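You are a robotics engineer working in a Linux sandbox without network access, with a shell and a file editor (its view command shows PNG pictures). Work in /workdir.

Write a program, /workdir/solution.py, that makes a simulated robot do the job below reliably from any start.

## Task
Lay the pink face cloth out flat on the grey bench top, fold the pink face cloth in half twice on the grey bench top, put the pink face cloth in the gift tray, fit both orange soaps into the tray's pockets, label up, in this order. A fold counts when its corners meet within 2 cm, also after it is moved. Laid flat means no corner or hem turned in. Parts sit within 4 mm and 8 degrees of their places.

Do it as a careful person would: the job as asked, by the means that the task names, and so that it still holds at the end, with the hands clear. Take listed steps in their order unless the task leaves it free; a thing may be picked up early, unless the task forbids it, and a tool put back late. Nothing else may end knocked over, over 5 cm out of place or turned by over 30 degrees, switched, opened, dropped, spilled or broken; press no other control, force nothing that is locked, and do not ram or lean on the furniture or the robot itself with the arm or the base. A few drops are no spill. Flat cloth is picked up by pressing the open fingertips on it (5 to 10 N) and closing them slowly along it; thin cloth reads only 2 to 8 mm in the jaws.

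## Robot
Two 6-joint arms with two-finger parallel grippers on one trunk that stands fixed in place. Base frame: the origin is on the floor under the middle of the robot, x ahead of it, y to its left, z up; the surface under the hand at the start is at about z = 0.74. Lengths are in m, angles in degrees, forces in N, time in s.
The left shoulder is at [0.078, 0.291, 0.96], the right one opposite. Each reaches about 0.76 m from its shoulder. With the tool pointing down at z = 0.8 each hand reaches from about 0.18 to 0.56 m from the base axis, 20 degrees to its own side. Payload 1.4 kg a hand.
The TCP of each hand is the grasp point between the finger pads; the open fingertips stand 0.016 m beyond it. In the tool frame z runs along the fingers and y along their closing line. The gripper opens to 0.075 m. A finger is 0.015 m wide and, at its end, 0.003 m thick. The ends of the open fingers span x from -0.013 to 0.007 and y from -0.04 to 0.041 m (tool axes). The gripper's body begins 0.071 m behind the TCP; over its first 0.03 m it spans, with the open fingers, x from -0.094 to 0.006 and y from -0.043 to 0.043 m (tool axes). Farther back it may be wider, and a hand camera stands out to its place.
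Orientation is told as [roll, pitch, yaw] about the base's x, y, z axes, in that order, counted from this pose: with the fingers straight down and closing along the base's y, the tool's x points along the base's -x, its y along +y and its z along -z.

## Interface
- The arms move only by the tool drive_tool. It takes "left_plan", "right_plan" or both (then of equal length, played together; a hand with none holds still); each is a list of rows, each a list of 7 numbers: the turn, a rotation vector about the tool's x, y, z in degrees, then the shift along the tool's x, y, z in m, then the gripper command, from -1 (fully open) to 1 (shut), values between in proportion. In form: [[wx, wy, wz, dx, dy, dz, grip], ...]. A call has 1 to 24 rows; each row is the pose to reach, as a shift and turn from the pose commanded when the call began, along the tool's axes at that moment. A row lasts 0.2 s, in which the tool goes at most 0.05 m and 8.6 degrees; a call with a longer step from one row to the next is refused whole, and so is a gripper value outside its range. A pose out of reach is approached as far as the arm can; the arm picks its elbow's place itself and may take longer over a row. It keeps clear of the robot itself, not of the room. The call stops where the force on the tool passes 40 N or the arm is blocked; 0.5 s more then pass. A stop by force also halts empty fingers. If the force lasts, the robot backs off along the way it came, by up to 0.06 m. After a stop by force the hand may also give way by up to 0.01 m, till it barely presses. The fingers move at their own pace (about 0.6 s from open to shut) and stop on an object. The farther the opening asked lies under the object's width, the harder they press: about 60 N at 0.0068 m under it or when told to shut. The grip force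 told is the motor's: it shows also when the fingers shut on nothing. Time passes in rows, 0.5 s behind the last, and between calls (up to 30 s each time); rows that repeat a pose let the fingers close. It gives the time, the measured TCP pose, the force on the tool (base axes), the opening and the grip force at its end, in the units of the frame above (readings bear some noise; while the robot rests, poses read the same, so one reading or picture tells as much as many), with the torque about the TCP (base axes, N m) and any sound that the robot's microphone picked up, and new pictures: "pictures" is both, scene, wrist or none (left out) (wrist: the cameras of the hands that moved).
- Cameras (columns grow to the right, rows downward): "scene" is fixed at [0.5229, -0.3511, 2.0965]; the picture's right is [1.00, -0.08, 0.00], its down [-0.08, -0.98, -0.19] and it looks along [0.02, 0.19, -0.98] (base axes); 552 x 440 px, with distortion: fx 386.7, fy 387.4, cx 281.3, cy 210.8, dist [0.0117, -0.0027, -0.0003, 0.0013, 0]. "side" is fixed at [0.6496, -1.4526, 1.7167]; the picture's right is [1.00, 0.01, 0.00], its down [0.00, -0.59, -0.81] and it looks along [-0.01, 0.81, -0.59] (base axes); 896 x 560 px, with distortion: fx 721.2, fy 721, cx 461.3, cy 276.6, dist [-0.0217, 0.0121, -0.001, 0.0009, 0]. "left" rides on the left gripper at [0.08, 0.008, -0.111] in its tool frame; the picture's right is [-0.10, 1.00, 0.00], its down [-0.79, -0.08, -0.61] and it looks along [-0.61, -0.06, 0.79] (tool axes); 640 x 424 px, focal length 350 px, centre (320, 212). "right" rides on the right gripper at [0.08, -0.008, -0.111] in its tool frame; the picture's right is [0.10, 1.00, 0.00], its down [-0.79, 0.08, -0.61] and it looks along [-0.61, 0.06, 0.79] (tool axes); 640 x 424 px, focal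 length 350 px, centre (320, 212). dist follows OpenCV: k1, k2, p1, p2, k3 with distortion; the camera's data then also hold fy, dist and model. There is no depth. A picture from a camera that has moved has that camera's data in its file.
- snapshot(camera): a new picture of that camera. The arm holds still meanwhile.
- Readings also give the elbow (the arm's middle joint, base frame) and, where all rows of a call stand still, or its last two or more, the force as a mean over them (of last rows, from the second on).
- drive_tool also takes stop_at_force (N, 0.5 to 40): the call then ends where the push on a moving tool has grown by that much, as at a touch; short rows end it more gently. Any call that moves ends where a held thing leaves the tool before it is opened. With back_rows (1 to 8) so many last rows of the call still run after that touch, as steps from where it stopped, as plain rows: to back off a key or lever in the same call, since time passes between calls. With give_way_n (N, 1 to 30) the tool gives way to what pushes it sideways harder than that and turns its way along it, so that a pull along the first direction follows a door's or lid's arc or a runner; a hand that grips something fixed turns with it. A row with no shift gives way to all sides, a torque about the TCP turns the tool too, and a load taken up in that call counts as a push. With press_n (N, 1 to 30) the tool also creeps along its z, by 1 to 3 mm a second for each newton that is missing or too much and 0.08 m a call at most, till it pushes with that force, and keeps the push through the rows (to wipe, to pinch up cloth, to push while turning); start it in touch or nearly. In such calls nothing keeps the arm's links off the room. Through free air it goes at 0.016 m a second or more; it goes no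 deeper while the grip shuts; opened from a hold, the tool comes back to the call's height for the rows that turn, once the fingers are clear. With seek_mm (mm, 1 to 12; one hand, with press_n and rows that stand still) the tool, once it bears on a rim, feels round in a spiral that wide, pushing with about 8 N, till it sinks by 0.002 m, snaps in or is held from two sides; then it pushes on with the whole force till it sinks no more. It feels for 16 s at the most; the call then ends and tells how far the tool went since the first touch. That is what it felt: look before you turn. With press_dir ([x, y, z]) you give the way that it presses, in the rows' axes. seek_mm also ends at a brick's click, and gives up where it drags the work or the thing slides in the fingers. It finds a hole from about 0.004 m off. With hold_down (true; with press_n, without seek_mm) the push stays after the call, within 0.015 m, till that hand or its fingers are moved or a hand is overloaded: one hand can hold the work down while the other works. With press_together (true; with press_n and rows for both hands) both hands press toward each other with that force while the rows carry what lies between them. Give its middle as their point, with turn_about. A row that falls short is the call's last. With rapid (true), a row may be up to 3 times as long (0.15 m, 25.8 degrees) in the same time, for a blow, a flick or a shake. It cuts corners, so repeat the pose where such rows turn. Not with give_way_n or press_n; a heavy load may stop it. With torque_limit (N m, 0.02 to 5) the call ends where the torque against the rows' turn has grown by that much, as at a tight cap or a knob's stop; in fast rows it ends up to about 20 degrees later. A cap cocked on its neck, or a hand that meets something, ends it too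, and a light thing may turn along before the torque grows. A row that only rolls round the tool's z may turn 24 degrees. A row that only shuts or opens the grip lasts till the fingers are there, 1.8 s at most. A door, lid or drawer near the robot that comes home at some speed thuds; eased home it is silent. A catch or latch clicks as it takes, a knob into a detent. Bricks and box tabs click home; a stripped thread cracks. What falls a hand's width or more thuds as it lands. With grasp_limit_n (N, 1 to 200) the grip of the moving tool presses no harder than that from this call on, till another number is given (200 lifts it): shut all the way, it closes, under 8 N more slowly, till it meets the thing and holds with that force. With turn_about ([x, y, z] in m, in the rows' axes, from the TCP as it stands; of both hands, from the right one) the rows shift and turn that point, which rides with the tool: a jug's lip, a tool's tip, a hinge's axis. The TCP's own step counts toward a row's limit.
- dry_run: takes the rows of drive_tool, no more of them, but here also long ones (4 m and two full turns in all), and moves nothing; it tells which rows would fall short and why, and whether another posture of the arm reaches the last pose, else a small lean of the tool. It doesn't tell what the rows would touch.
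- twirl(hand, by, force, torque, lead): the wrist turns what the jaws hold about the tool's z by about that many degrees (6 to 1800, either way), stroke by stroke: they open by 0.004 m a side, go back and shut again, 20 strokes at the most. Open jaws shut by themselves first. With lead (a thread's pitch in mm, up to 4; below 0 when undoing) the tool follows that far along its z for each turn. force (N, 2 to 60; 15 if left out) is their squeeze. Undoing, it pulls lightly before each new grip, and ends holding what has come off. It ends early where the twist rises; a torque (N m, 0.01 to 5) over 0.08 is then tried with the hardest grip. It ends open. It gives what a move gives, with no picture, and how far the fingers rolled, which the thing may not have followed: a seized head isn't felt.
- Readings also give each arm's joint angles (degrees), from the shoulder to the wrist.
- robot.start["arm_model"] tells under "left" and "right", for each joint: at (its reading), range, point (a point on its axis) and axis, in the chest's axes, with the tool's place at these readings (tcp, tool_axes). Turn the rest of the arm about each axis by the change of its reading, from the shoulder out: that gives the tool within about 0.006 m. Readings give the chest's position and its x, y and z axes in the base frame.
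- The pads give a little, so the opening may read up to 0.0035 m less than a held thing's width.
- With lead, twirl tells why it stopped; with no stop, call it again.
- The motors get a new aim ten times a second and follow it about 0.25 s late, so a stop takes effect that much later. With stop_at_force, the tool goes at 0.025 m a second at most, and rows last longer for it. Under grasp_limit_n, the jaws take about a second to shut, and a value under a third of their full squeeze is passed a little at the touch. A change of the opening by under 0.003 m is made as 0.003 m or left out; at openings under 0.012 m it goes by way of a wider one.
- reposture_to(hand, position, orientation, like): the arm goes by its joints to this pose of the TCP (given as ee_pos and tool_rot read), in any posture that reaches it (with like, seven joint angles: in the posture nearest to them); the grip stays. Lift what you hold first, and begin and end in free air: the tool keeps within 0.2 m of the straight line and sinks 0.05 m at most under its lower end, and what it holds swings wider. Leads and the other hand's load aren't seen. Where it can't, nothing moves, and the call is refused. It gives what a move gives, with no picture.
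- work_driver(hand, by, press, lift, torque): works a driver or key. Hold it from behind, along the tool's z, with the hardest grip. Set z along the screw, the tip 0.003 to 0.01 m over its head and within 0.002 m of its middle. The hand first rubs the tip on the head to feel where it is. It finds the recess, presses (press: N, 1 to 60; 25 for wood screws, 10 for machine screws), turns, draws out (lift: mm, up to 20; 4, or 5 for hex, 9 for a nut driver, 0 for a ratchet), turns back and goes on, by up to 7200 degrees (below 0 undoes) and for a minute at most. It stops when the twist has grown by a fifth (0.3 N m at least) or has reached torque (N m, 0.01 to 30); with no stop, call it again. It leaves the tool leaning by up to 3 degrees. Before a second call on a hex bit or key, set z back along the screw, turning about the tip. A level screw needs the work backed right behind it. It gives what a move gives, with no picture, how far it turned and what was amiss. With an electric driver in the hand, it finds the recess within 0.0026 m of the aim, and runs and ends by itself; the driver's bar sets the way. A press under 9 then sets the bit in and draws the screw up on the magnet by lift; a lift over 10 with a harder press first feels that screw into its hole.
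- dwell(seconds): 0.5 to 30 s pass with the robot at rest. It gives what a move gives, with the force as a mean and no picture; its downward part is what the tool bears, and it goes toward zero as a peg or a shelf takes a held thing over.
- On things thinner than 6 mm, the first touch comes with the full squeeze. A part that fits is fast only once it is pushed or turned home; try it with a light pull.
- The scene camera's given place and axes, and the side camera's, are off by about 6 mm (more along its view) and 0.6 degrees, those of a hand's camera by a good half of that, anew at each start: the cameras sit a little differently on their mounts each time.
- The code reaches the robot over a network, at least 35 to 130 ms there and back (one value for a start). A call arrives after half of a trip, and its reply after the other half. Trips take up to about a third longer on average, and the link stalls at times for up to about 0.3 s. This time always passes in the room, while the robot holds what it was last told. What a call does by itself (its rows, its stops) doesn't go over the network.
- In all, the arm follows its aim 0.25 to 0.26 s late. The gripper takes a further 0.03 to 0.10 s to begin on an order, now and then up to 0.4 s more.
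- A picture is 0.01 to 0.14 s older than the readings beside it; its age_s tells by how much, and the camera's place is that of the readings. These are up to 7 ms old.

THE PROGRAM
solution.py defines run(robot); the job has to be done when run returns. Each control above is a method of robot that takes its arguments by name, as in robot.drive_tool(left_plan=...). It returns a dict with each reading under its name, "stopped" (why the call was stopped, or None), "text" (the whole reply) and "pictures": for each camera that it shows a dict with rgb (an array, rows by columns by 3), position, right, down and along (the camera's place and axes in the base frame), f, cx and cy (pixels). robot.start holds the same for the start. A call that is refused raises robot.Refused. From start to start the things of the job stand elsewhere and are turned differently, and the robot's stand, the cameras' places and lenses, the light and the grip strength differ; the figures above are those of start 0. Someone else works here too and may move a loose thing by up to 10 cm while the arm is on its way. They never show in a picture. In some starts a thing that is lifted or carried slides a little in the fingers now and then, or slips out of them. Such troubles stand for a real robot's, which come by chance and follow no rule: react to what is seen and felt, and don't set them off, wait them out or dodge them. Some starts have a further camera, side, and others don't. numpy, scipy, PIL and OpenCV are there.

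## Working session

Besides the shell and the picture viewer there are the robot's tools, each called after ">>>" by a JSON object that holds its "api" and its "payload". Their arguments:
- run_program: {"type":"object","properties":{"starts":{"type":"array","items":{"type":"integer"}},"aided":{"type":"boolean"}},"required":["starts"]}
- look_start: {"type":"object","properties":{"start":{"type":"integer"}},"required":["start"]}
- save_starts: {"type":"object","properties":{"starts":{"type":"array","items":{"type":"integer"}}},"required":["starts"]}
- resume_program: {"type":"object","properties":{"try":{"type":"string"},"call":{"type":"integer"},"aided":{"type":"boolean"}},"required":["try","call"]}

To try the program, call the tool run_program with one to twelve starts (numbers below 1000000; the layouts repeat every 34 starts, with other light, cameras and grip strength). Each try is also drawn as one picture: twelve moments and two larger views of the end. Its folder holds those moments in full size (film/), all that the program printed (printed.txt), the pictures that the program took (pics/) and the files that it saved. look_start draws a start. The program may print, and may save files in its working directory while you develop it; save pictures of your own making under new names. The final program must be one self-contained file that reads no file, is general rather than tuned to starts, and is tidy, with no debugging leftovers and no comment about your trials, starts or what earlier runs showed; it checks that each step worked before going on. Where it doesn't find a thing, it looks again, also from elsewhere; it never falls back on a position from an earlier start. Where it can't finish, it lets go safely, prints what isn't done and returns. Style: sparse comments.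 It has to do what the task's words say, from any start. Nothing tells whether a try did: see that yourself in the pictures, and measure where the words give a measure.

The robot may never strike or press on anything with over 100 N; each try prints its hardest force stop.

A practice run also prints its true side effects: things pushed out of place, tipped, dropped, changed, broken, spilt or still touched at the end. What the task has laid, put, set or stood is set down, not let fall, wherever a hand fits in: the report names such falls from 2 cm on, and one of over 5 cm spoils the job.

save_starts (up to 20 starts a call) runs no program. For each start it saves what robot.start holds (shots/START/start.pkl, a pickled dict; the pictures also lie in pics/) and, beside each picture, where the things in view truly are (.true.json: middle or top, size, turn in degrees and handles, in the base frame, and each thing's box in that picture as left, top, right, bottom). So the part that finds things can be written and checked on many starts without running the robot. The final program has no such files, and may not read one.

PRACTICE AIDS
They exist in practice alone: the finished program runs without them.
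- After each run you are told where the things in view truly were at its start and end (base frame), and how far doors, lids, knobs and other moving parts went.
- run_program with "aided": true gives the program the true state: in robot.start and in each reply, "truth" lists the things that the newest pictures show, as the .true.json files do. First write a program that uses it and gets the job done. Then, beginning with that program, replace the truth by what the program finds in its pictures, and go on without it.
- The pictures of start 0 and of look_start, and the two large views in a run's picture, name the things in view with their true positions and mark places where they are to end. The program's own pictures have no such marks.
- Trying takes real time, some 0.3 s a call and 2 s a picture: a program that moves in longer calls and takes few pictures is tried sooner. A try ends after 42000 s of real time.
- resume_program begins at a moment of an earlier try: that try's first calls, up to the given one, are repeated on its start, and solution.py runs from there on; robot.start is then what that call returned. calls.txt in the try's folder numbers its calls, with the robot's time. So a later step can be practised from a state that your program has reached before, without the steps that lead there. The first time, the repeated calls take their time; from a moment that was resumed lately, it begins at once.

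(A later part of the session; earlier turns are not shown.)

```bash
cd /workdir && cat src/e_cloth.py | sed -n 1,400p
```

```text
# ---------------------------------------------------------------- the cloth

# The height of the cloth's silhouette by its layers; 3 stands for a heap.
EDGE = {1: 0.003, 2: 0.013, 3: 0.009, 4: 0.02}
BED_LEVEL = TRAY[2] + BED[2]
# The packet hangs by its open corner, so it is drawn down along its diagonal: (to the spine, to its left, up).
DESCENT = ((0.06, 0.038, 0.18), (0.06, 0.038, 0.13), (0.053, 0.035, 0.1), (0.034, 0.02, 0.069),
           (0.012, 0.007, 0.046), (0, 0, 0.032), (0, 0, 0.024))


class Spot:
    """A pinch at `at`, steered by the outline's point `mark`.

    At an edge, one finger pins the cloth there while the other sweeps the edge `inward` against it;
    the hand leans as it closes, so that the sweeping finger stays `step` below the pinning one.
    """

    def __init__(self, at, mark, R, inward=None, step=0.0, trim=0.0):
        self.at, self.mark, self.R, self.inward, self.step, self.trim = at, mark, R, inward, step, trim

    def pads(self, pose, width):
        """The ends of the pinning and of the sweeping finger."""
        p, R = pose
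        half = width / 2 * R[:, 1] * np.sign(R[:2, 1] @ self.inward)
        return tips(p, R) + half, tips(p, R) - half

    def stop(self, width, height, rock=0.0):
        """The fingertips' middle at an opening, with the lower one at a height, and the orientation."""
        if self.inward is None:
            return self.at, height, width, self.R
        lean = self.trim + math.asin(min((self.step + rock) / max(width, 0.016), 0.64))
        R = turn_of(-lean * np.r_[left_of(self.inward), 0]) @ self.R
        back = width / 2 * R[:2, 1] * np.sign(R[:2, 1] @ self.inward)
        return self.at - back, height + width / 2 * abs(R[2, 1]), width, R


def pair_of_grasps(places, options, room):
    """The cheapest orientations for both hands that keep them apart: (cost, orientations), or None."""
    left, right = (options[h][:50] for h in HANDS)
    for cost, *turns in sorted(((a[0] + b[0], a[1], b[1]) for a in left for b in right), key=lambda p: p[0]):
        if gap_between(*[(over(places[h], 0, R), R) for h, R in zip(HANDS, turns)]) > room:
            return cost, dict(zip(HANDS, turns))
    return None


def swing_of(point, centre, to):
    """How far the cloth turns, like a trailer, when it is dragged by a point, and how much it may buckle."""
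    angle = wrap(bearing(centre - point) - bearing(point - to))
    left = math.atan(math.tan(math.radians(angle / 2)) * math.exp(-norm(to - point) / 0.25))
    return 2 * math.degrees(left) - angle, max(abs(angle) - 65, 0)


def landing(tray, turn, off):
    """Where a pinch, `off` the packet's middle, ends on the tray's bed, and the way to the packet's spine."""
    trail = heading(bearing(tray[1][:, 0]) + turn)
    return points_of(tray, BED)[:2] + (off[0] - 0.002) * trail + (off[1] - 0.008) * left_of(trail), trail


def levelled(pose, pivot):
    """A pose that a hand camera saw, rid of the hand's own unknown lean about a point."""
    Q = turn_of(np.cross(pose[1][:, 2], UP))
    return pivot + Q @ (pose[0] - pivot), Q @ pose[1]


class Cloth:
    def __init__(self, rig):
        self.rig = rig
        self.shift = {h: np.zeros(2) for h in HANDS}
        # How much too high each hand reads its height: roughly, and on top of that at the last exact pinch.
        self.lift, self.floor = dict.fromkeys(HANDS, 0.0), dict.fromkeys(HANDS, 0.0)
        self.sighted = set()
        self.tried, self.doubled = [], []
        self.tray = None
        self.near = np.array([0.31, 0.15])
        self.ahead = np.array([1.0, 0.0])
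        self.spine = left_of(self.ahead)

    def place(self, x, y):
        """A point of the work area, counted from the middle of its near side."""
        return self.near + x * self.ahead + y * left_of(self.ahead)

    def look(self):
        """The cloth's outline, with the hands out of the way; also keeps the work area clear of the tray."""
        self.tray = self.rig.search(find_tray, 'the tray')
        outline = self.rig.search(find_cloth, 'the cloth')
        edge = points_of(self.tray, CUBE * TRAY)[:, 1].max()
        if edge > 0.24:
            raise Failed('the tray takes up the part of the bench that both hands reach')
        self.near[1] = np.clip(edge + 0.2, 0.15, 0.26)
        dev_outline(outline)  #DEV
        return outline

    def sight(self, hand, points, mark, radius=0.035, search=0.04, z=0.003):
        """Update where this hand finds what an outline shows; returns the change, or None."""
        change = match_outline(self.rig.hand_view(hand), points + self.shift[hand], mark + self.shift[hand],
                               radius, search if hand in self.sighted else 0.07, z + self.lift[hand])
        log('  sight', hand, None if change is None else (change * 1000).round(), (self.shift[hand] * 1000).round(), DBG.pop('match', ''))  #DEV
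        if change is not None:
            self.shift[hand] = self.shift[hand] + change
            self.sighted.add(hand)
            for other in set(HANDS) - self.sighted:
                self.shift[other] = 0.7 * self.shift[hand]
        return change

    def paths(self, ways, turns=None):
        """Poses that take the fingertips through stops (xy, height, opening, orientation), the wrists leaning apart."""
        paths = {h: [] for h in ways}
        for stops in zip(*ways.values()):
            axis = np.r_[left_of(unit(stops[0][0] - stops[-1][0])), 0]
            for tilt in np.radians(np.arange(0, 25, 2)):
                poses = [leaning(h, stop[0] + self.shift[h], stop[1] + self.lift[h],
                                 turn_of(SIGN[h] * tilt * axis) @ (stop[3] if len(stop) > 3 else turns[h]))
                         for h, stop in zip(ways, stops)]
                if len(poses) < 2 or gap_between(*poses) > 0.028:
                    break
            for hand, pose, stop in zip(ways, poses, stops):
                paths[hand].append((*pose, stop[2] if len(stop) > 2 else None))
        return paths

    def hover(self, shape, spots, width, layers, radius=0.035):
        """Bring the open fingers over the spots as the hands' own cameras see them."""
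        rig, height = self.rig, 0.014 + 0.005 * layers

        def above(z):
            return self.paths({h: [s.stop(width, z)] for h, s in spots.items()})

        high = {h: path[0][:2] for h, path in above(height + 0.055).items()}
        if not rig.travel(high, width, then=above(height + 0.022), hold=1, pictures='wrist'):
            return False
        for look in range(3):
            changes = [self.sight(h, shape, s.mark, radius, z=EDGE[layers]) for h, s in spots.items()]
            if any(c is None for c in changes):
                self.shift, self.sighted = {h: np.zeros(2) for h in HANDS}, set()
                return False
            if look and max(map(norm, changes)) < 0.008:
                break
            if not rig.move(above(height), step=0.012, hold=1, check=True):
                return False
            rig.settle(list(spots), 0.003, 2)
            rig.stay(list(spots), pictures='wrist')
        return True

    def gauge(self, hand, shape, spot, layers):
        """Note the point of the cloth on which the inner finger has come down; returns how far it is off."""
        p, R = self.rig.pose(hand)
        pad = spot.pads((p, R), self.rig.width(hand))[0]
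        level = pad[2] + min(0.007 * R[2, 0], -0.013 * R[2, 0]) - BENCH - self.lift[hand]
        self.floor[hand] = level - 0.0015 * layers
        change = self.sight(hand, shape, spot.mark, 0.022, 0.02, level + EDGE[layers] - EDGE[1])
        if change is not None and layers > 1:
            # The finger's dent bends the edges ahead, so only the nearest one is trusted.
            self.shift[hand] = self.shift[hand] - change + (change @ spot.inward) * spot.inward
        off, spot.at = pad[:2] - self.shift[hand] - spot.at, pad[:2] - self.shift[hand]
        log(f'  gauge {hand[0]} in={off @ spot.inward * 1000:.1f} side={off @ left_of(spot.inward) * 1000:.1f} level={level * 1000:.1f}')  #DEV
        return off

    def is_level(self, hands, width):
        """Learn at what height the fingertips meet the bench; True if that is about where they were meant to."""
        errors = {}
        for hand in hands:
            p, R = self.rig.pose(hand)
            errors[hand] = tips(p, R)[2] - width / 2 * abs(R[2, 1]) - BENCH - self.lift[hand] - 0.0025
            self.lift[hand] = np.clip(self.lift[hand] + errors[hand], -0.02, 0.025)
            log('  level' if abs(errors[hand]) < 0.007 else 'NOTE level', hand, round(1000 * errors[hand], 1), round(1000 * self.lift[hand], 1))  #DEV
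        return max(map(abs, errors.values())) < 0.007

    def pinch(self, shape, spots, width, layers=1, exact=False, push=6.0, level=0.0):
        """Pinch the cloth at the spots; False if it is not there or not caught."""
        rig = self.rig

        def close(hands, widths, lift=0.0, rock=0.0, **options):
            paths = self.paths({h: [s.stop(w, level + lift + 0.001, rock) for w in widths] for h, s in spots.items()})
            return rig.move({h: paths[h] for h in hands}, **options)

        def touch(start, rock, **options):
            close(spots, [width], start + 0.003, rock, step=0.008)
            close(spots, [width], 0.0, rock, step=0.002, push=4.0, hold=2, **options)
            dev_show(rig, list(spots), 'touch')  #DEV

        def heights(finger):
            return {h: s.pads(rig.pose(h), width)[finger][2] for h, s in spots.items()}

        for tries in range(3):
            if not self.hover(shape, spots, width, layers):
                return False
            if layers == 3:
                break
            touch(0.003, 0.007 * exact)
            if tries == 2 or self.is_level(spots, width):
                break
            rig.rise(spots, 0.06)
        if exact:
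            bench, clear = heights(1), 0.01 + 0.005 * layers
            for tries in range(3):
                shifts, wanted = dict(self.shift), {h: s.at for h, s in spots.items()}
                close(spots, [width], clear, -0.005, step=0.012)
                touch(0.003 * layers, -0.005, pictures='wrist')
                cloth = heights(0)
                offs = {h: self.gauge(h, shape, s, layers) for h, s in spots.items()}
                if tries == 2 or all(abs(offs[h] @ s.inward) < 0.005 and norm(offs[h]) < 0.01 for h, s in spots.items()):
                    break
                log('NOTE again')  #DEV
                close(spots, [width], clear, -0.005, step=0.012)
                for hand, spot in spots.items():
                    spot.at, self.shift[hand] = wanted[hand], shifts[hand] - 0.8 * offs[hand]
            bias = 0.001 if layers < 4 else -0.003
            if layers == 4: bias = VAR.get('bias', bias)  #DEV
            for hand, spot in spots.items():
                spot.trim = np.clip(cloth[hand] - bench[hand] - spot.step - bias, -0.005, 0.005) / width
                log(f'  LEVEL {hand[0]} layers={layers} bench={(bench[hand] - BENCH) * 1000:.1f} step={(cloth[hand] - bench[hand]) * 1000:.1f} trim={math.degrees(spot.trim):.1f}')  #DEV
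        elif layers == 3 and not close(spots, [width], step=0.008):
            return False
        # Small changes of the opening get lost, so the last one is large.
        widths = [*np.linspace(width, 0.013, math.ceil((width - 0.013) / 0.0045) + 1), 0.0012 * exact]
        if not close(spots, widths, push=push, hold=3):
            close(spots, [0], push=push, hold=2)
        dev_show(rig, list(spots), 'pinch')  #DEV
        slack = [h for h in spots if rig.squeeze(h) < 5]
        if slack:
            close(slack, [0.008, 0], push=push, hold=3)
            dev_show(rig, slack, 'regrip')  #DEV
        return all(rig.width(h) > 0.001 for h in spots)

    def carry(self, ways, turns=None, step=0.02, **options):
        """Take the fingertips through their stops; False if the cloth is lost on the way."""
        done = self.rig.move(self.paths(ways, turns), step=step, check=True, **options)
        dev_show(self.rig, list(ways), 'carry')  #DEV
        return done and all(self.rig.width(h) > 0.0008 for h in ways)

    def let_go(self):
        """Bring whatever is held down to the bench, open and lift off."""
        rig, width = self.rig, 0.045
        paths = {}
        for hand in HANDS:
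            p, R = rig.arms[hand].goal
            if tips(p, R)[2] > BENCH + 0.045 and 0.0008 < rig.width(hand) < 0.025:
                paths[hand] = [(*leaning(hand, tips(p, R)[:2], 0.04, R), None)]
        if paths:
            rig.move(paths)
        poses = {h: rig.arms[h].goal for h in HANDS if rig.arms[h].width < 0.025}
        if poses:
            rig.move({h: [(p + f * width / 2 * abs(R[2, 1]) * UP, R, f * width) for f in (0.3, 0.65, 1)]
                      for h, (p, R) in poses.items()}, hold=1)
        rig.rise(HANDS, 0.1)

    def attempt(self, step, *details):
        """Make a step, let go whatever comes of it, and look again."""
        if NOW[0] > VAR['cap']: raise TimeoutError  #DEV
        try:
            step(*details)
        except (Failed, self.rig.robot.Refused) as why:
            print(f'A step was cut short: {why}')
            log('NOTE cut short', why)  #DEV
        self.let_go()
        return self.look()

    # Spreading

    def staleness(self, xy):
        return sum(norm(xy - old) < 0.03 for old in self.tried[-10:] + 4 * self.doubled)

    def hems(self, outline):
        """Pairs of corners that may be the ends of one hem: (doubt, corner, next corner), the likeliest first."""
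        corners = [c for c in outline.corners if sum(norm(c.xy - old) < 0.045 for old in self.doubled) < 2]
        found = []
        for i, a in enumerate(corners):
            for b in (corners[(i + k) % len(corners)] for k in (1, 2, 3)[:len(corners) - 1]):
                length = norm(b.xy - a.xy)
                doubt = (abs(length - CLOTH) + outline.bulge(a, b)
                         + 0.002 * (max(a.angle - 100, 0) + max(b.angle - 100, 0)))
                if doubt < 0.065 and length < CLOTH + 0.02:
                    found.append((1000 * doubt + 5 * (self.staleness(a.xy) + self.staleness(b.xy)), a, b))
        return sorted(found, key=lambda f: f[0])

    def lay_stop(self, hand, x, z):
        return self.place(0.025 + x, SIGN[hand] * (CLOTH / 2 - 0.018)), z

    def hem_holds(self, a, b):
        """Ways for both hands to take a hem by its ends: (cost, spots, orientations at the end)."""
        inward = left_of(unit(b.xy - a.xy))
        for pair, by_edge in itertools.product(((a, b), (b, a)), (True, False)):
            ends, side = dict(zip(HANDS, pair)), unit(pair[0].xy - pair[1].xy)
            square = wrap(bearing(left_of(self.ahead)) - bearing(side))
            if abs(square) > 92:
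                continue
            if by_edge:
                places = {h: c.xy - SIGN[h] * 0.018 * side + 0.012 * inward for h, c in ends.items()}
                options = {h: grasps(h, places[h] + self.shift[h], along(inward, 7), 20) for h in HANDS}
            else:
                places = {h: c.xy + 0.02 * c.inward for h, c in ends.items()}
                options = {h: grasps(h, places[h] + self.shift[h], across(c.inward), 40) for h, c in ends.items()}
            for hand in HANDS:
                xy, z = self.lay_stop(hand, 0, 0)
                finals = [tool(yaw_of(R) + square, 12) for _, R in options[hand]]
                options[hand] = [o for o, R in zip(options[hand], finals)
                                 if abs(wrap(yaw_of(R) - bearing(xy - base_of(hand)[:2]))) < 106]
            found = pair_of_grasps(places, options, 0.025)
            if found:
                cost, turns = found
                spots = {h: Spot(places[h] + 0.016 * inward, c.xy, turns[h], inward) if by_edge
                         else Spot(places[h], c.xy, turns[h]) for h, c in ends.items()}
                cost = (0.2 * cost + 0.1 * abs(square) + 0.5 * max(abs(square) - 68, 0)
                        + (0 if by_edge else 15 + 20 * (pair[0] is b)))
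                yield cost, spots, {h: tool(yaw_of(turns[h]) + square, 12) for h in HANDS}

    def hang_and_lay(self, outline, spots, turns):
        """Lift a hem till the cloth hangs free, then draw it down flat toward the robot."""
        log('LAY', 'corner' if spots['left'].inward is None else 'edge', *[s.mark.round(2) for s in spots.values()])  #DEV

        def ways(*stops):
            return {h: [self.lay_stop(h, share * x, z) for x, z in stops] for h in HANDS}

        share = 1.0
        while share > 0.75 and max(norm(way[0][0] + self.shift[h] - base_of(h)[:2])
                                   for h, way in ways((0.34, 0)).items()) > 0.73:
            share -= 0.02

        self.tried += [s.mark for s in spots.values()]
        if not (self.pinch(outline.points, spots, 0.044)
                and self.carry({h: [(s.at, 0.04)] for h, s in spots.items()}, {h: s.R for h, s in spots.items()})):
            return
        if spots['left'].inward is None and min(map(self.rig.width, HANDS)) < 0.00235:
            log('NOTE thin corner')  #DEV
            return
        # A thick hold may be a crease and not a corner: it is used only when met for the second time.
        doubled = [h for h in spots if self.rig.width(h) > 0.0056]
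        if doubled and not self.doubled:
            log('NOTE doubled')  #DEV
            self.doubled = [spots[h].mark for h in doubled]
            return
        self.doubled = 2 * [self.place(0, SIGN[h] * CLOTH / 2) for h in doubled]
        if self.carry(ways((0.15, 0.2), (0.26, 0.31), (0.34, 0.295)), turns, 0.03, hold=3):
            self.carry(ways((0.34, 0.275), (0.34, 0.275), (0.25, 0.24), (0.16, 0.165), (0.095, 0.09), (0.06, 0.055),
                            (0.035, 0.032), (0.015, 0.017), (0, 0.008)), turns, 0.12, rapid=True)
        else:
            log('NOTE lay lost')  #DEV
            # What is still held is drawn out rather than let down in a heap.
            self.carry(ways((0.14, 0.13), (0, 0.02), (-0.03, 0.008)), turns, 0.03)

    def drags_to_bring(self, outline, a, b):
        """Drags by either end of a hem, costed by how well it then lies for both hands."""
        drags = []
        for corner, other, sign in ((a, b, 1), (b, a, -1)):
            for x in np.arange(0.0, 0.26, 0.03):
                for y in np.arange(-0.13, 0.2, 0.03):
                    to = self.place(x, y)
                    swing, buckle = swing_of(corner.xy, outline.centre, to)
                    if buckle < 20 and norm(to - corner.xy) > 0.05:
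                        end = to + rz(math.radians(swing))[:2, :2] @ (other.xy - corner.xy)
                        cost = (norm(to - self.place(0.04, 0.13 * sign)) ** 2
                                + norm(end - self.place(0.04, -0.13 * sign)) ** 2
                                + 20 * min((end - self.near) @ self.ahead + 0.03, 0) ** 2)
                        drags.append((cost + 0.01 * self.staleness(corner.xy) + 0.001 * buckle, corner, to))
        return drags

    def drags_to_open(self, outline):
        """Long outward drags, by the corners that look most like the cloth's own."""
        drags, care = [], 4.0 if outline.area > 0.7 * CLOTH ** 2 else 1.5
        for corner in outline.corners:
            for x, y, cost in ((-0.03, 0.12, 0), (-0.03, 0.04, 3), (0, -0.12, 15), (0.24, 0.17, 45), (0.2, -0.1, 55)):
                to = self.place(x, y)
                way = to - corner.xy
                if norm(way) > 0.08:
                    cost += (2 * max(corner.angle - 100, 0) + 15 * self.staleness(corner.xy)
                             + 20 * unit(way) @ corner.inward + 250 * (corner.xy - outline.centre) @ self.ahead
                             + 200 * max(0.23 - norm(way), 0) + care * swing_of(corner.xy, outline.centre, to)[1])
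                    drags.append((cost, corner, to))
        return drags

    def within_reach(self, drags):
        """For each corner its cheapest drag that a hand can make: (hand, spot, where to)."""
        options, done = {}, set()
        for _, corner, to in sorted(drags, key=lambda d: d[0]):
            at = corner.xy + 0.02 * corner.inward
            if corner not in options:
                options[corner] = [(*o, h) for h in HANDS
                                   for o in grasps(h, at + self.shift[h], across(corner.inward), 60)[:1]]
            usable = [o for o in options[corner] if norm(to - base_of(o[2])[:2]) < 0.62]
            if usable and corner not in done:
                done.add(corner)
                _, R, hand = min(usable, key=lambda o: o[0])
                yield hand, Spot(at, corner.xy, R), to

    def drag(self, outline, hand, spot, to):
        self.tried.append(spot.mark)
        log('PULL', hand, spot.mark, to)  #DEV
        if self.pinch(outline.points, {hand: spot}, 0.044, 3):
            way, azimuth = to - spot.mark, bearing(to - base_of(hand)[:2])
            yaw = wrap(yaw_of(spot.R) - azimuth) + swing_of(spot.mark, outline.centre, to)[0]
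            if self.carry({hand: [(spot.at + 0.15 * way, 0.04)]}, {hand: spot.R}, 0.03):
                self.doubled = []
                self.carry({hand: [(spot.at + 0.9 * way, 0.025), (spot.at + way, 0.007)]},
                           {hand: tool(azimuth + np.clip(yaw, -95, 95))}, 0.03)

    def shake_out(self, outline):
        """Lift the cloth by one point till it hangs free, and draw it down over the work area."""
        holds = []
        for corner, depth in itertools.product(outline.corners, (0.025, 0.045, 0.07)):
            at = corner.xy + depth * corner.inward
```

```bash
cd /workdir && cat src/e_cloth.py | sed -n 400,780p
```

```text
            at = corner.xy + depth * corner.inward
            inside, outside = -self.overhang(at), (abs(self.in_tray(at)) - TRAY[:2]).max()
            for hand in HANDS if max(inside, outside) > 0.033 else ():
                holds += [(cost + 600 * depth + 25 * self.staleness(corner.xy), hand, Spot(at, corner.xy, R), inside > 0)
                          for cost, R in grasps(hand, at + self.shift[hand], across(corner.inward), 60)[:1]]
        if not holds:
            raise Failed('no hand can pinch the cloth')
        _, hand, spot, on_bed = min(holds, key=lambda h: h[0])
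        log('SHAKE', hand, spot.at, on_bed)  #DEV
        self.tried.append(spot.mark)
        self.doubled = []
        base, near = base_of(hand)[:2], self.place(0, 0.05 * SIGN[hand] - 0.03)
        far = near + 0.22 * self.ahead
        far = base + min(norm(far - base), 0.62) * unit(far - base)
        turn = {hand: tool(bearing(far - base))}
        if (self.pinch(outline.points, {hand: spot}, 0.044, 3, level=BED_LEVEL * on_bed)
                and self.carry({hand: [(spot.at, 0.1)]}, {hand: spot.R})
                and self.carry({hand: [(spot.at, 0.33), (far, 0.4)]}, turn, 0.035, hold=4)):
            self.carry({hand: [(far, 0.3), ((far + near) / 2, 0.1), (near, 0.025), (near, 0.007)]}, turn, 0.035)

    def moves(self, outline, stuck):
        """The moves that may spread the cloth further, the best first."""
        hems = self.hems(outline) if outline.area > 0.56 * CLOTH ** 2 else []
        holds = [(doubt + cost, *hold) for doubt, *hem in hems[:4] for cost, *hold in self.hem_holds(*hem)]
        log('  holds', [round(h[0]) for h in holds], [round(h[0]) for h in hems])  #DEV
        for cost, *hold in sorted(holds, key=lambda h: h[0])[:3]:
            if cost < hems[0][0] + 55 + 20 * stuck:
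                yield self.hang_and_lay, *hold
        for drags in [self.drags_to_bring(outline, *hem[1:]) for hem in hems[:1]] + [self.drags_to_open(outline)]:
            for drag in self.within_reach(drags):
                yield self.drag, *drag
        yield self.shake_out,

    def spread(self, outline, tangled):
        """Work on the cloth till it lies flat where both hands can fold it."""
        stuck, best, idle = 0, 0.0, 6 * tangled
        for _ in range(40):
            if outline.is_flat() and self.near_corners(outline):
                return outline
            if outline.area > best + 0.002:
                best, idle = outline.area, idle * (not best)
            if idle > (11 if outline.area > 0.7 * CLOTH ** 2 else 5) or self.touches_tray(outline):
                moves, best, idle = [(self.shake_out,)], 0.0, -1
            else:
                moves = list(itertools.islice(self.moves(outline, stuck), stuck // 2 + 1))
            move, *details = moves[stuck // 2 % len(moves)]
            before, outline = outline, self.attempt(move, outline, *details)
            stuck, idle = stuck + 1 if outline.is_like(before) else 0, idle + 1
        raise Failed('the cloth does not lie flat')

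    # Folding

    def frame_of(self, outline, ahead=None):
        """The outline's corners, near left, near right, far right, far left, and its axes."""
        quad = outline.quad()
        inward = np.array([left_of(unit(side)) for side in np.roll(quad, -1, 0) - quad])
        quad = np.roll(quad, -int(np.argmax(inward @ (self.ahead if ahead is None else ahead))), 0)
        return quad, unit(quad[2] + quad[3] - quad[0] - quad[1]), unit(quad[0] + quad[3] - quad[1] - quad[2])

    def steady(self, hand, *poses, least=-12):
        """Orientations of one pitch for the fingertips at places (xy, yaw, roll), or None."""
        for pitch in sorted(range(least, 45, 2), key=abs):
            turns = [tool(yaw, pitch, roll) for _, yaw, roll in poses]
            places = [xy + self.shift[hand] for xy, *_ in poses]
            if all(reaches(hand, over(xy + k * unit(xy - base_of(hand)[:2]), z, R), R)
                   for xy, R in zip(places, turns) for k, z in ((-0.006, -0.02), (0.012, 0), (0.012, 0.04))):
                return turns
        return None

    def near_corners(self, outline):
        """The pinches for the first fold, if the flat cloth lies well for it."""
        quad, u, v = self.frame_of(outline)
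        if norm((quad[0] + quad[1]) / 2 - self.near) > 0.07 or u @ self.ahead < 0.95:
            return None
        spots = {}
        for hand, corner in zip(HANDS, quad):
            s = SIGN[hand]
            at, yaw = corner - s * 0.022 * v + 0.036 * u, bearing(-s * v)
            turns = self.steady(hand, (at - 0.019 * u, yaw, s * 5), (corner - s * 0.022 * v + 0.13 * u, yaw, 0), least=14)
            if not turns:
                return None
            spots[hand] = Spot(at, corner, turns[1], u, 0.003)
        return spots

    def unroll(self, pins, level, width, rock=0.0, sweep=0.0):
        """Undo a pinch: one finger pins the layers down while the other lets their edge out.

        The pinning finger leaves by a `sweep` over the edge, which lays it down if it still stands.
        """
        def stop(spot, w, z, out):
            xy, *rest = spot.stop(w, z, rock * w)
            return xy - out * sweep * spot.inward, *rest

        def stops(*steps):
            return {h: [stop(s, w, self.floor[h] + level + z, out) for w, z, out in steps] for h, s in pins.items()}

        widths = np.linspace(0.014, width, math.ceil((width - 0.014) / 0.009) + 1)
        self.carry(stops(*[(w, 0, 0) for w in widths]), hold=1)
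        dev_phase(self, 'open', len(pins) % 2 + 1)  #DEV
        self.carry(stops((width, 0.009, 0), (width, 0.018, 0.1), (width, 0.025, 0.8), (width, 0.047, 1)))
        dev_phase(self, 'swept', len(pins) % 2 + 1)  #DEV

    def pat(self, pins, aside, level):
        """Pat the top layer beside the pins from the inside out, which lays down a ridge that a pinch has left."""
        dev_pat(self, 'prepat', pins)  #DEV
        steps = [(x, z, 0.008) for x in (0.022, 0.008, -0.006, -0.02) for z in (0.023, 0, 0, 0.023)]
        steps = [(0.022, 0.048, 0.008), *steps, (-0.02, 0.03, 0.03)]
        self.carry({h: [(s.at + aside + x * s.inward, self.floor[h] + level + z, w, s.R) for x, z, w in steps]
                    for h, s in pins.items()}, None, 0.009)
        dev_pat(self, 'patted', pins)  #DEV

    def spans(self, hands, way, layers):
        """The length of the fold's lower part as each hand sees it, or None."""
        spans = []
        for hand in hands:
            out = left_of(way) * SIGN[hand]
            heights = self.lift[hand] + self.floor[hand] + np.array([0.001 + 0.004 * layers, 0.011 * layers])
            spans.append(span_of(self.rig.hand_view(hand), tips(*self.rig.pose(hand))[:2], way, out, heights))
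        log('  SPAN', [s and round(1000 * s, 1) for s in spans], 0)  #DEV
        return None if None in spans else np.array(spans)

    def lay_on(self, shape, marks, ends, turns, way, layers, stages, veer=0.0):
        """Bring held edges down on `ends` by sight, steeply so that nothing slides, and let them unroll.

        Each stage is (stops, search, trust, spans, gains). The cameras look along the hem and judge that
        distance poorly, so it counts only by a share. The crease is steered to `spans` from the far edge.
        The gains are for its place, for its slant, and for taking back what earlier stages have pulled.
        The edges `veer` to the left only on the last leg, where that no longer rolls the crease aslant.
        """
        rig, start, side, ends, pulled = self.rig, dict(self.shift), left_of(way), dict(ends), 0.0

        def approach(*stops, **options):
            return self.carry({h: [(xy - x * way, self.floor[h] + z) for x, z in stops] for h, xy in ends.items()},
                              turns, 0.015, hold=1, **options)

        for stops, search, trust, wanted, gains in stages:
            if not approach(*stops):
                break
            if search < 0.03:
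                rig.settle(list(ends), 0.002, 2)
            rig.stay(list(ends), pictures='wrist')
            before = dict(self.shift)
            for hand in ends:
                self.sight(hand, shape, marks[hand], 0.022, search, self.floor[hand] + EDGE[layers] + 0.001)
            seen = np.array([self.shift[h] - start[h] for h in ends])
            # Where the lower layer has swung round, the upper one unrolls aslant.
            swing = (seen[0] - seen[1]) @ way + 0.021 if len(seen) > 1 else 0.0
            aside = trust * np.clip(seen.mean(0) @ side + 0.22 * swing, -0.025, 0.025)
            log('  ASIDE', round(1000 * swing), (seen @ side * 1000).round(), round(1000 * aside))  #DEV
            for hand, change in zip(ends, seen):
                self.shift[hand] = self.shift[hand] + (aside - change @ side) * side
            spans = self.spans(ends, way, layers) if wanted else None
            if spans is not None and abs(spans - wanted).max() < 0.025:
                lag, moved = spans - wanted, np.mean([self.shift[h] - before[h] for h in ends], 0) @ way
                pull = gains[0] * lag.mean() - moved - gains[2] * pulled
                slant, pulled = gains[1] * np.clip(lag[0] - lag[-1], -0.01, 0.01), pulled + pull
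                ends = {h: xy + (pull + SIGN[h] * slant) * way - 0.3 * slant * side for h, xy in ends.items()}
            dev_track('lay', self, *VAR['uv'])  #DEV
        else:
            level, ends = 0.003 + 0.005 * layers, {h: xy + veer * side for h, xy in ends.items()}
            pins = {h: Spot(xy - 0.003 * way, None, tool(yaw_of(turns[h]), pitch_of(turns[h])), -way)
                    for h, xy in ends.items()}
            if approach((0.005, 0.018 + 0.008 * layers), (0, 0.004 + 0.008 * layers)):
                dev_phase(self, 'low', layers)  #DEV
                self.carry({h: [(*s.stop(0.006, self.floor[h] + level)[:2], None, s.R)] for h, s in pins.items()},
                           None, 0.008, hold=1)
                dev_phase(self, 'pin', layers)  #DEV
                self.unroll(pins, level, 0.04 + 0.006 * layers, -0.3, 0.03 * (layers == 1))
                self.pat(pins, 0.03 * (layers - 1) * side, 0.008 * layers - 0.003)
        self.shift = start

    def first_fold(self, outline):
        """Lift the near hem till the rest has slid closer, then lay it on the far hem."""
        log('FOLD1')  #DEV
        quad, u, v = self.frame_of(outline)
        dev_order(quad); VAR['uv'] = u, v  #DEV
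        spots = self.near_corners(outline)
        if not self.pinch(quad, spots, 0.048, exact=True):
            return
        slid, ends = quad - 0.115 * u, {}
        marks, turns = dict(zip(HANDS, slid[:1:-1])), {h: s.R for h, s in spots.items()}
        for hand, spot in spots.items():
            grip = spot.at - spot.mark
            short = grip @ u + 0.0022 + 0.0058 * SIGN[hand]
            # The upper layer is set off to the right, as the inner layers creep out in the second fold.
            ends[hand] = marks[hand] - short * u + (grip @ v - 0.0103) * v
            log('BITE', hand, round(1000 * grip @ u), round(1000 * grip @ v), self.rig.width(hand))  #DEV
        if self.carry({h: [(s.at + 0.003 * u, 0.03), (s.at - 0.04 * u, 0.145)] for h, s in spots.items()}, turns):
            self.lay_on(slid, marks, ends, turns, u, 1,
                        [([(0.101, 0.085), (0.091, 0.06)], 0.06, 0.4, None, None),
                         ([(0.062, 0.075), (0.04, 0.068)], 0.04, 0.9, (0.1314, 0.1356), (1.3, 0.25, 0)),
                         ([(0.04, 0.068)], 0.03, 0.95, (0.1309, 0.1336), (1.2, 0.25, 0)),
                         ([(0.022, 0.055), (0.015, 0.044)], 0.02, 0.95, (0.1259, 0.1256), (0.6, 0.5, 0)),
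                         ([(0.012, 0.04)], 0.02, 0.95, (0.1254, 0.1246), (1.3, 0.25, 0.42))], -0.014)

    def drift(self, quad, u, v, R):
        """How much farther ahead the left hand finds the first crease at its right end than at its left one."""
        ahead = []
        for corner, inward in ((quad[1], v), (quad[0], -v)):
            spot = Spot(corner + 0.04 * inward + 0.035 * u, corner + 0.035 * inward, R)
            if not self.hover(quad, {'left': spot}, 0.053, 4, 0.03):
                return 0.0
            ahead.append(self.shift['left'] @ u)
        log('DRIFT', round(1000 * (ahead[0] - ahead[1]), 1))  #DEV
        return np.clip(ahead[0] - ahead[1], -0.012, 0.012)

    def second_fold(self, outline, least):
        """Lay the strip's left end on its right one, if the jaws hold a thickness of at `least` that."""
        log('FOLD2')  #DEV
        rig, hand, bite, inset = self.rig, 'left', 0.039, 0.05
        quad, u, v = self.frame_of(outline)
        VAR['uv'] = u, v  #DEV
        left, right = unit(quad[0] - quad[3]), unit(quad[1] - quad[2])
        edge, end = quad[3] + inset * left, quad[2] + inset * right
        turns = self.steady(hand, (edge, bearing(u), 0), (end + bite * v, bearing(u), 0), least=0)
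        if not turns:
            return self.slide(quad, self.place(0.09, 0))
        spot = Spot(edge - bite * v, quad[3] + 0.5 * inset * left, turns[0], -v, 0.006)
        drift = self.drift(quad, u, v, turns[0])
        if not self.pinch(quad, {hand: spot}, bite + 0.014, 2, True, push=8.0):
            return
        # The hand keeps its distance from the first crease.
        crease = unit(quad[0] - quad[1])
        end = spot.at + ((end + edge - 2 * spot.at) @ v + 0.0079) * crease + (0.55 * drift - 0.001) * u
        rise = [(spot.at + f * (end - spot.at), z) for f, z in ((0.3, 0.085), (0.45, 0.095))]
        if (self.carry({hand: [(spot.at - 0.004 * v, 0.025, None, spot.stop(0, 0)[3])]}) and rig.width(hand) > least
                and self.carry({hand: rise}, {hand: turns[0]}) and rig.width(hand) > least):
            self.lay_on(quad, {hand: quad[2]}, {hand: end}, {hand: turns[1]}, -v, 2,
                        [([(0.062, 0.096)], 0.06, 0.2, None, None),
                         ([(0.042, 0.088), (0.022, 0.07)], 0.04, 0.2, (0.133,), (0.9, 0, 0)),
                         ([(0.011, 0.053)], 0.02, 0.2, (0.124,), (1.0, 0, 0))])
        else:
            log('NOTE thin', rig.width(hand))  #DEV
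            # The lower layer is slipping out: draw the end back taut and let it settle.
            self.carry({hand: [(spot.at + 0.008 * v, 0.04, None, turns[0])]})
            self.carry({hand: [(spot.at + 0.02 * v, 0.04, 0.04), (spot.at + 0.035 * v, 0.05, 0.06)]},
                       {hand: turns[0]}, 0.008)

    # Stowing

    def slide(self, quad, to):
        """Press the open fingers on the folded cloth and shift it as a whole."""
        log('SLIDE', quad.mean(0), to)  #DEV
        at = quad.mean(0)
        for hand in sorted(HANDS, key=lambda h: norm(at - base_of(h)[:2])):
            yaw = bearing(at - base_of(hand)[:2])
            turns = self.steady(hand, (at, yaw, 0), (to, yaw, 0))
            if turns:
                break
        else:
            raise Failed('the folded cloth is out of reach')
        turn = {hand: turns[0]}
        if (self.hover(quad, {hand: Spot(at, at, turns[0])}, 0.056, 4, 0.07)
                and self.carry({hand: [(at, 0.012)]}, turn, 0.01)
                and self.carry({hand: [(at, 0.009)]}, turn, push=5.0, hold=1)):
            self.carry({hand: [(to, 0.009)]}, turn, 0.01, push=5.0, hold=1)

    def in_tray(self, points):
        return (points - self.tray[0][:2]) @ self.tray[1][:2, :2]

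    def overhang(self, points):
        """How far the points reach beyond the tray's bed."""
        return abs(self.in_tray(points) - BED[:2]).max() - HALF_BED

    def stow_plan(self, at, inward, off):
        """How best to pinch the packet at a place and land it: (orientation, turn in the tray), or None."""
        hand, plans, yaw = 'right', [], bearing(inward) - 90
        poses = (at - 0.025 * inward, yaw, 8), (at, yaw, 40)
        for turn in (0, 90, 180, 270):
            end, trail = landing(self.tray, turn, off)
            azimuth, final = bearing(end - base_of(hand)[:2]), bearing(trail) - 90
            if abs(wrap(final - azimuth)) < 100:
                both = self.steady(hand, *poses, (end, final, 35), (end + 0.06 * trail, final, 40),
                                   (end - 0.025 * trail, final, 10), least=-4)
                turns = both or self.steady(hand, *poses, least=-4)
                if turns:
                    pitch = pitch_of(turns[0])
                    plans.append((abs(pitch) + 50 * (not both) + 0.1 * abs(wrap(final - yaw)), tool(yaw, pitch), turn))
        log('  plans', [(round(c), round(pitch_of(R)), t) for c, R, t in plans])  #DEV
        return min(plans, key=lambda p: p[0])[1:] if plans else None

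    def stow(self, outline, least):
        """Scoop the packet up beside its open corner and draw it down into the tray."""
        log('STOW')  #DEV
        rig, hand, bite = self.rig, 'right', 0.054
        quad, u, v = self.frame_of(outline, self.spine)
        at, axes = quad[1] + 0.02 * unit(quad[0] - quad[1]) + bite * u, np.array([u, v])
        plan = self.stow_plan(at, u, axes @ (at - quad.mean(0)))
        if not plan:
            return self.slide(quad, self.place(0.06, -0.07))
        R, turn = plan
        spot = Spot(at, quad[1] + 0.02 * v, R, u, 0.012)

        def goal(tray):
            end, trail = landing(tray, turn, axes @ (spot.at - quad.mean(0)))
            return Spot(end, None, rz(math.radians(bearing(trail) - bearing(u))) @ R, trail, 0.008, spot.trim)

        def down(*stops, **options):
            return self.carry({hand: [(end.at + x * end.inward + y * left_of(end.inward),
                                       self.floor[hand] + BED_LEVEL + z, None,
                                       end.stop(0, 0, 0.004 * (z > 0.03))[3]) for x, y, z in stops]}, **options)

        # The tray is sighted by the hand that is to land the packet, while its view is still free.
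        end = goal(self.tray)
        above = self.paths({hand: [((end.at + points_of(self.tray, BED)[:2]) / 2, 0.13)]}, {hand: end.R})
        rig.travel({hand: above[hand][0][:2]}, 0.06, hold=1, pictures='wrist')
        shift = np.r_[self.shift[hand], 0]
        seen = sight_tray(rig.hand_view(hand), (self.tray[0] + shift, self.tray[1]), 0.8)
        seen = seen and levelled(seen, tips(*rig.pose(hand)))
        log('  tray', None if seen is None else (seen[0] - self.tray[0] - shift) * 1000, DBG); DBG.clear()  #DEV
        if not self.pinch(quad, {hand: spot}, bite + 0.018, 4, True, 8.0):
            return
        rig.stay([hand], pictures='wrist'); dev_state('held', u, v)  #DEV
        if rig.width(hand) < least:
            log('NOTE thin', rig.width(hand))  #DEV
            return self.unroll({hand: spot}, 0.013, bite + 0.012)
        end = goal(self.tray if seen is None else (seen[0] - np.r_[self.shift[hand], 0], seen[1]))
        if not (self.carry({hand: [(spot.at + x * u, z) for x, z in ((0.005, 0.045), (0.025, 0.095), (0.03, 0.18))]},
                           {hand: spot.stop(0, 0)[3]})
                and down(DESCENT[0], step=0.025, hold=1)):
            return
        now = follow_tray(rig.fixed_view(), self.tray)
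        log('  tray now', None if now is None else (now[0] - self.tray[0]) * 1000, DBG); DBG.clear()  #DEV
        if now is not None:
            log('NOTE tray moved', now[0] - self.tray[0])  #DEV
            end = goal(now)
            down(DESCENT[0], step=0.025, hold=1)
        if VAR.get('watch'): return VAR['watch'](self, down, end, bite)  #DEV
        if down(*DESCENT[1:-2], step=0.012) and down(*DESCENT[-2:], step=0.01, hold=1):
            self.spine = end.inward
            rig.stay([hand], pictures='wrist'); dev_state('down', self.spine, left_of(self.spine))  #DEV
            # A hand that lags too high would leave the lowest layer buckled.
            lag = np.clip(rig.pose(hand)[0][2] - rig.arms[hand].goal[0][2] - 0.003, 0, 0.008)
            self.unroll({hand: end}, 0.015 + BED_LEVEL - lag, bite + 0.012)
            rig.stay([hand], pictures='wrist')  #DEV
            VAR['landed'] = end, self.tray if seen is None else (seen[0] - np.r_[self.shift[hand], 0], seen[1])  #DEV

    # The whole

    def fold(self, outline):
        """Fold the flat cloth twice."""
        outline = self.attempt(self.first_fold, outline)
        dev_state('fold1', *VAR['uv'])  #DEV
        for least in (0.0049, 0.0049, 0.0049, 0.003, 0.003):
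            if not outline.is_folded(1, 0.5):
                break
            self.spine = left_of(self.frame_of(outline)[1])
            outline = self.attempt(self.second_fold, outline, least)
            dev_state('fold2', self.spine, left_of(self.spine))  #DEV
        return outline

    def put_in(self, outline):
        """Stow the packet as long as it lies folded on the bench."""
        for least in (0.007, 0.007, 0.007, 0.005, 0.005):
            if not outline.is_folded(0.5, 0.5) or self.touches_tray(outline):
                break
            outline = self.attempt(self.stow, outline, least)
            dev_state('stow', self.spine, left_of(self.spine)); dev_tray(self, outline)  #DEV
        return outline

    def touches_tray(self, outline):
        return (abs(self.in_tray(outline.points)) < TRAY[:2] - 0.004).all(1).any()

    def finish(self):
        """Spread, fold and stow the cloth, beginning anew whenever it comes undone."""
        outline = self.look()
        for rounds in range(8):
            outline = self.spread(outline, rounds and outline.area < 0.56 * CLOTH ** 2)
            outline = self.put_in(self.fold(outline))
            if outline.is_folded(0.5, 0.5) and self.overhang(outline.points) < 0.012:
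                return
        raise Failed('the cloth does not lie folded in the tray')
```

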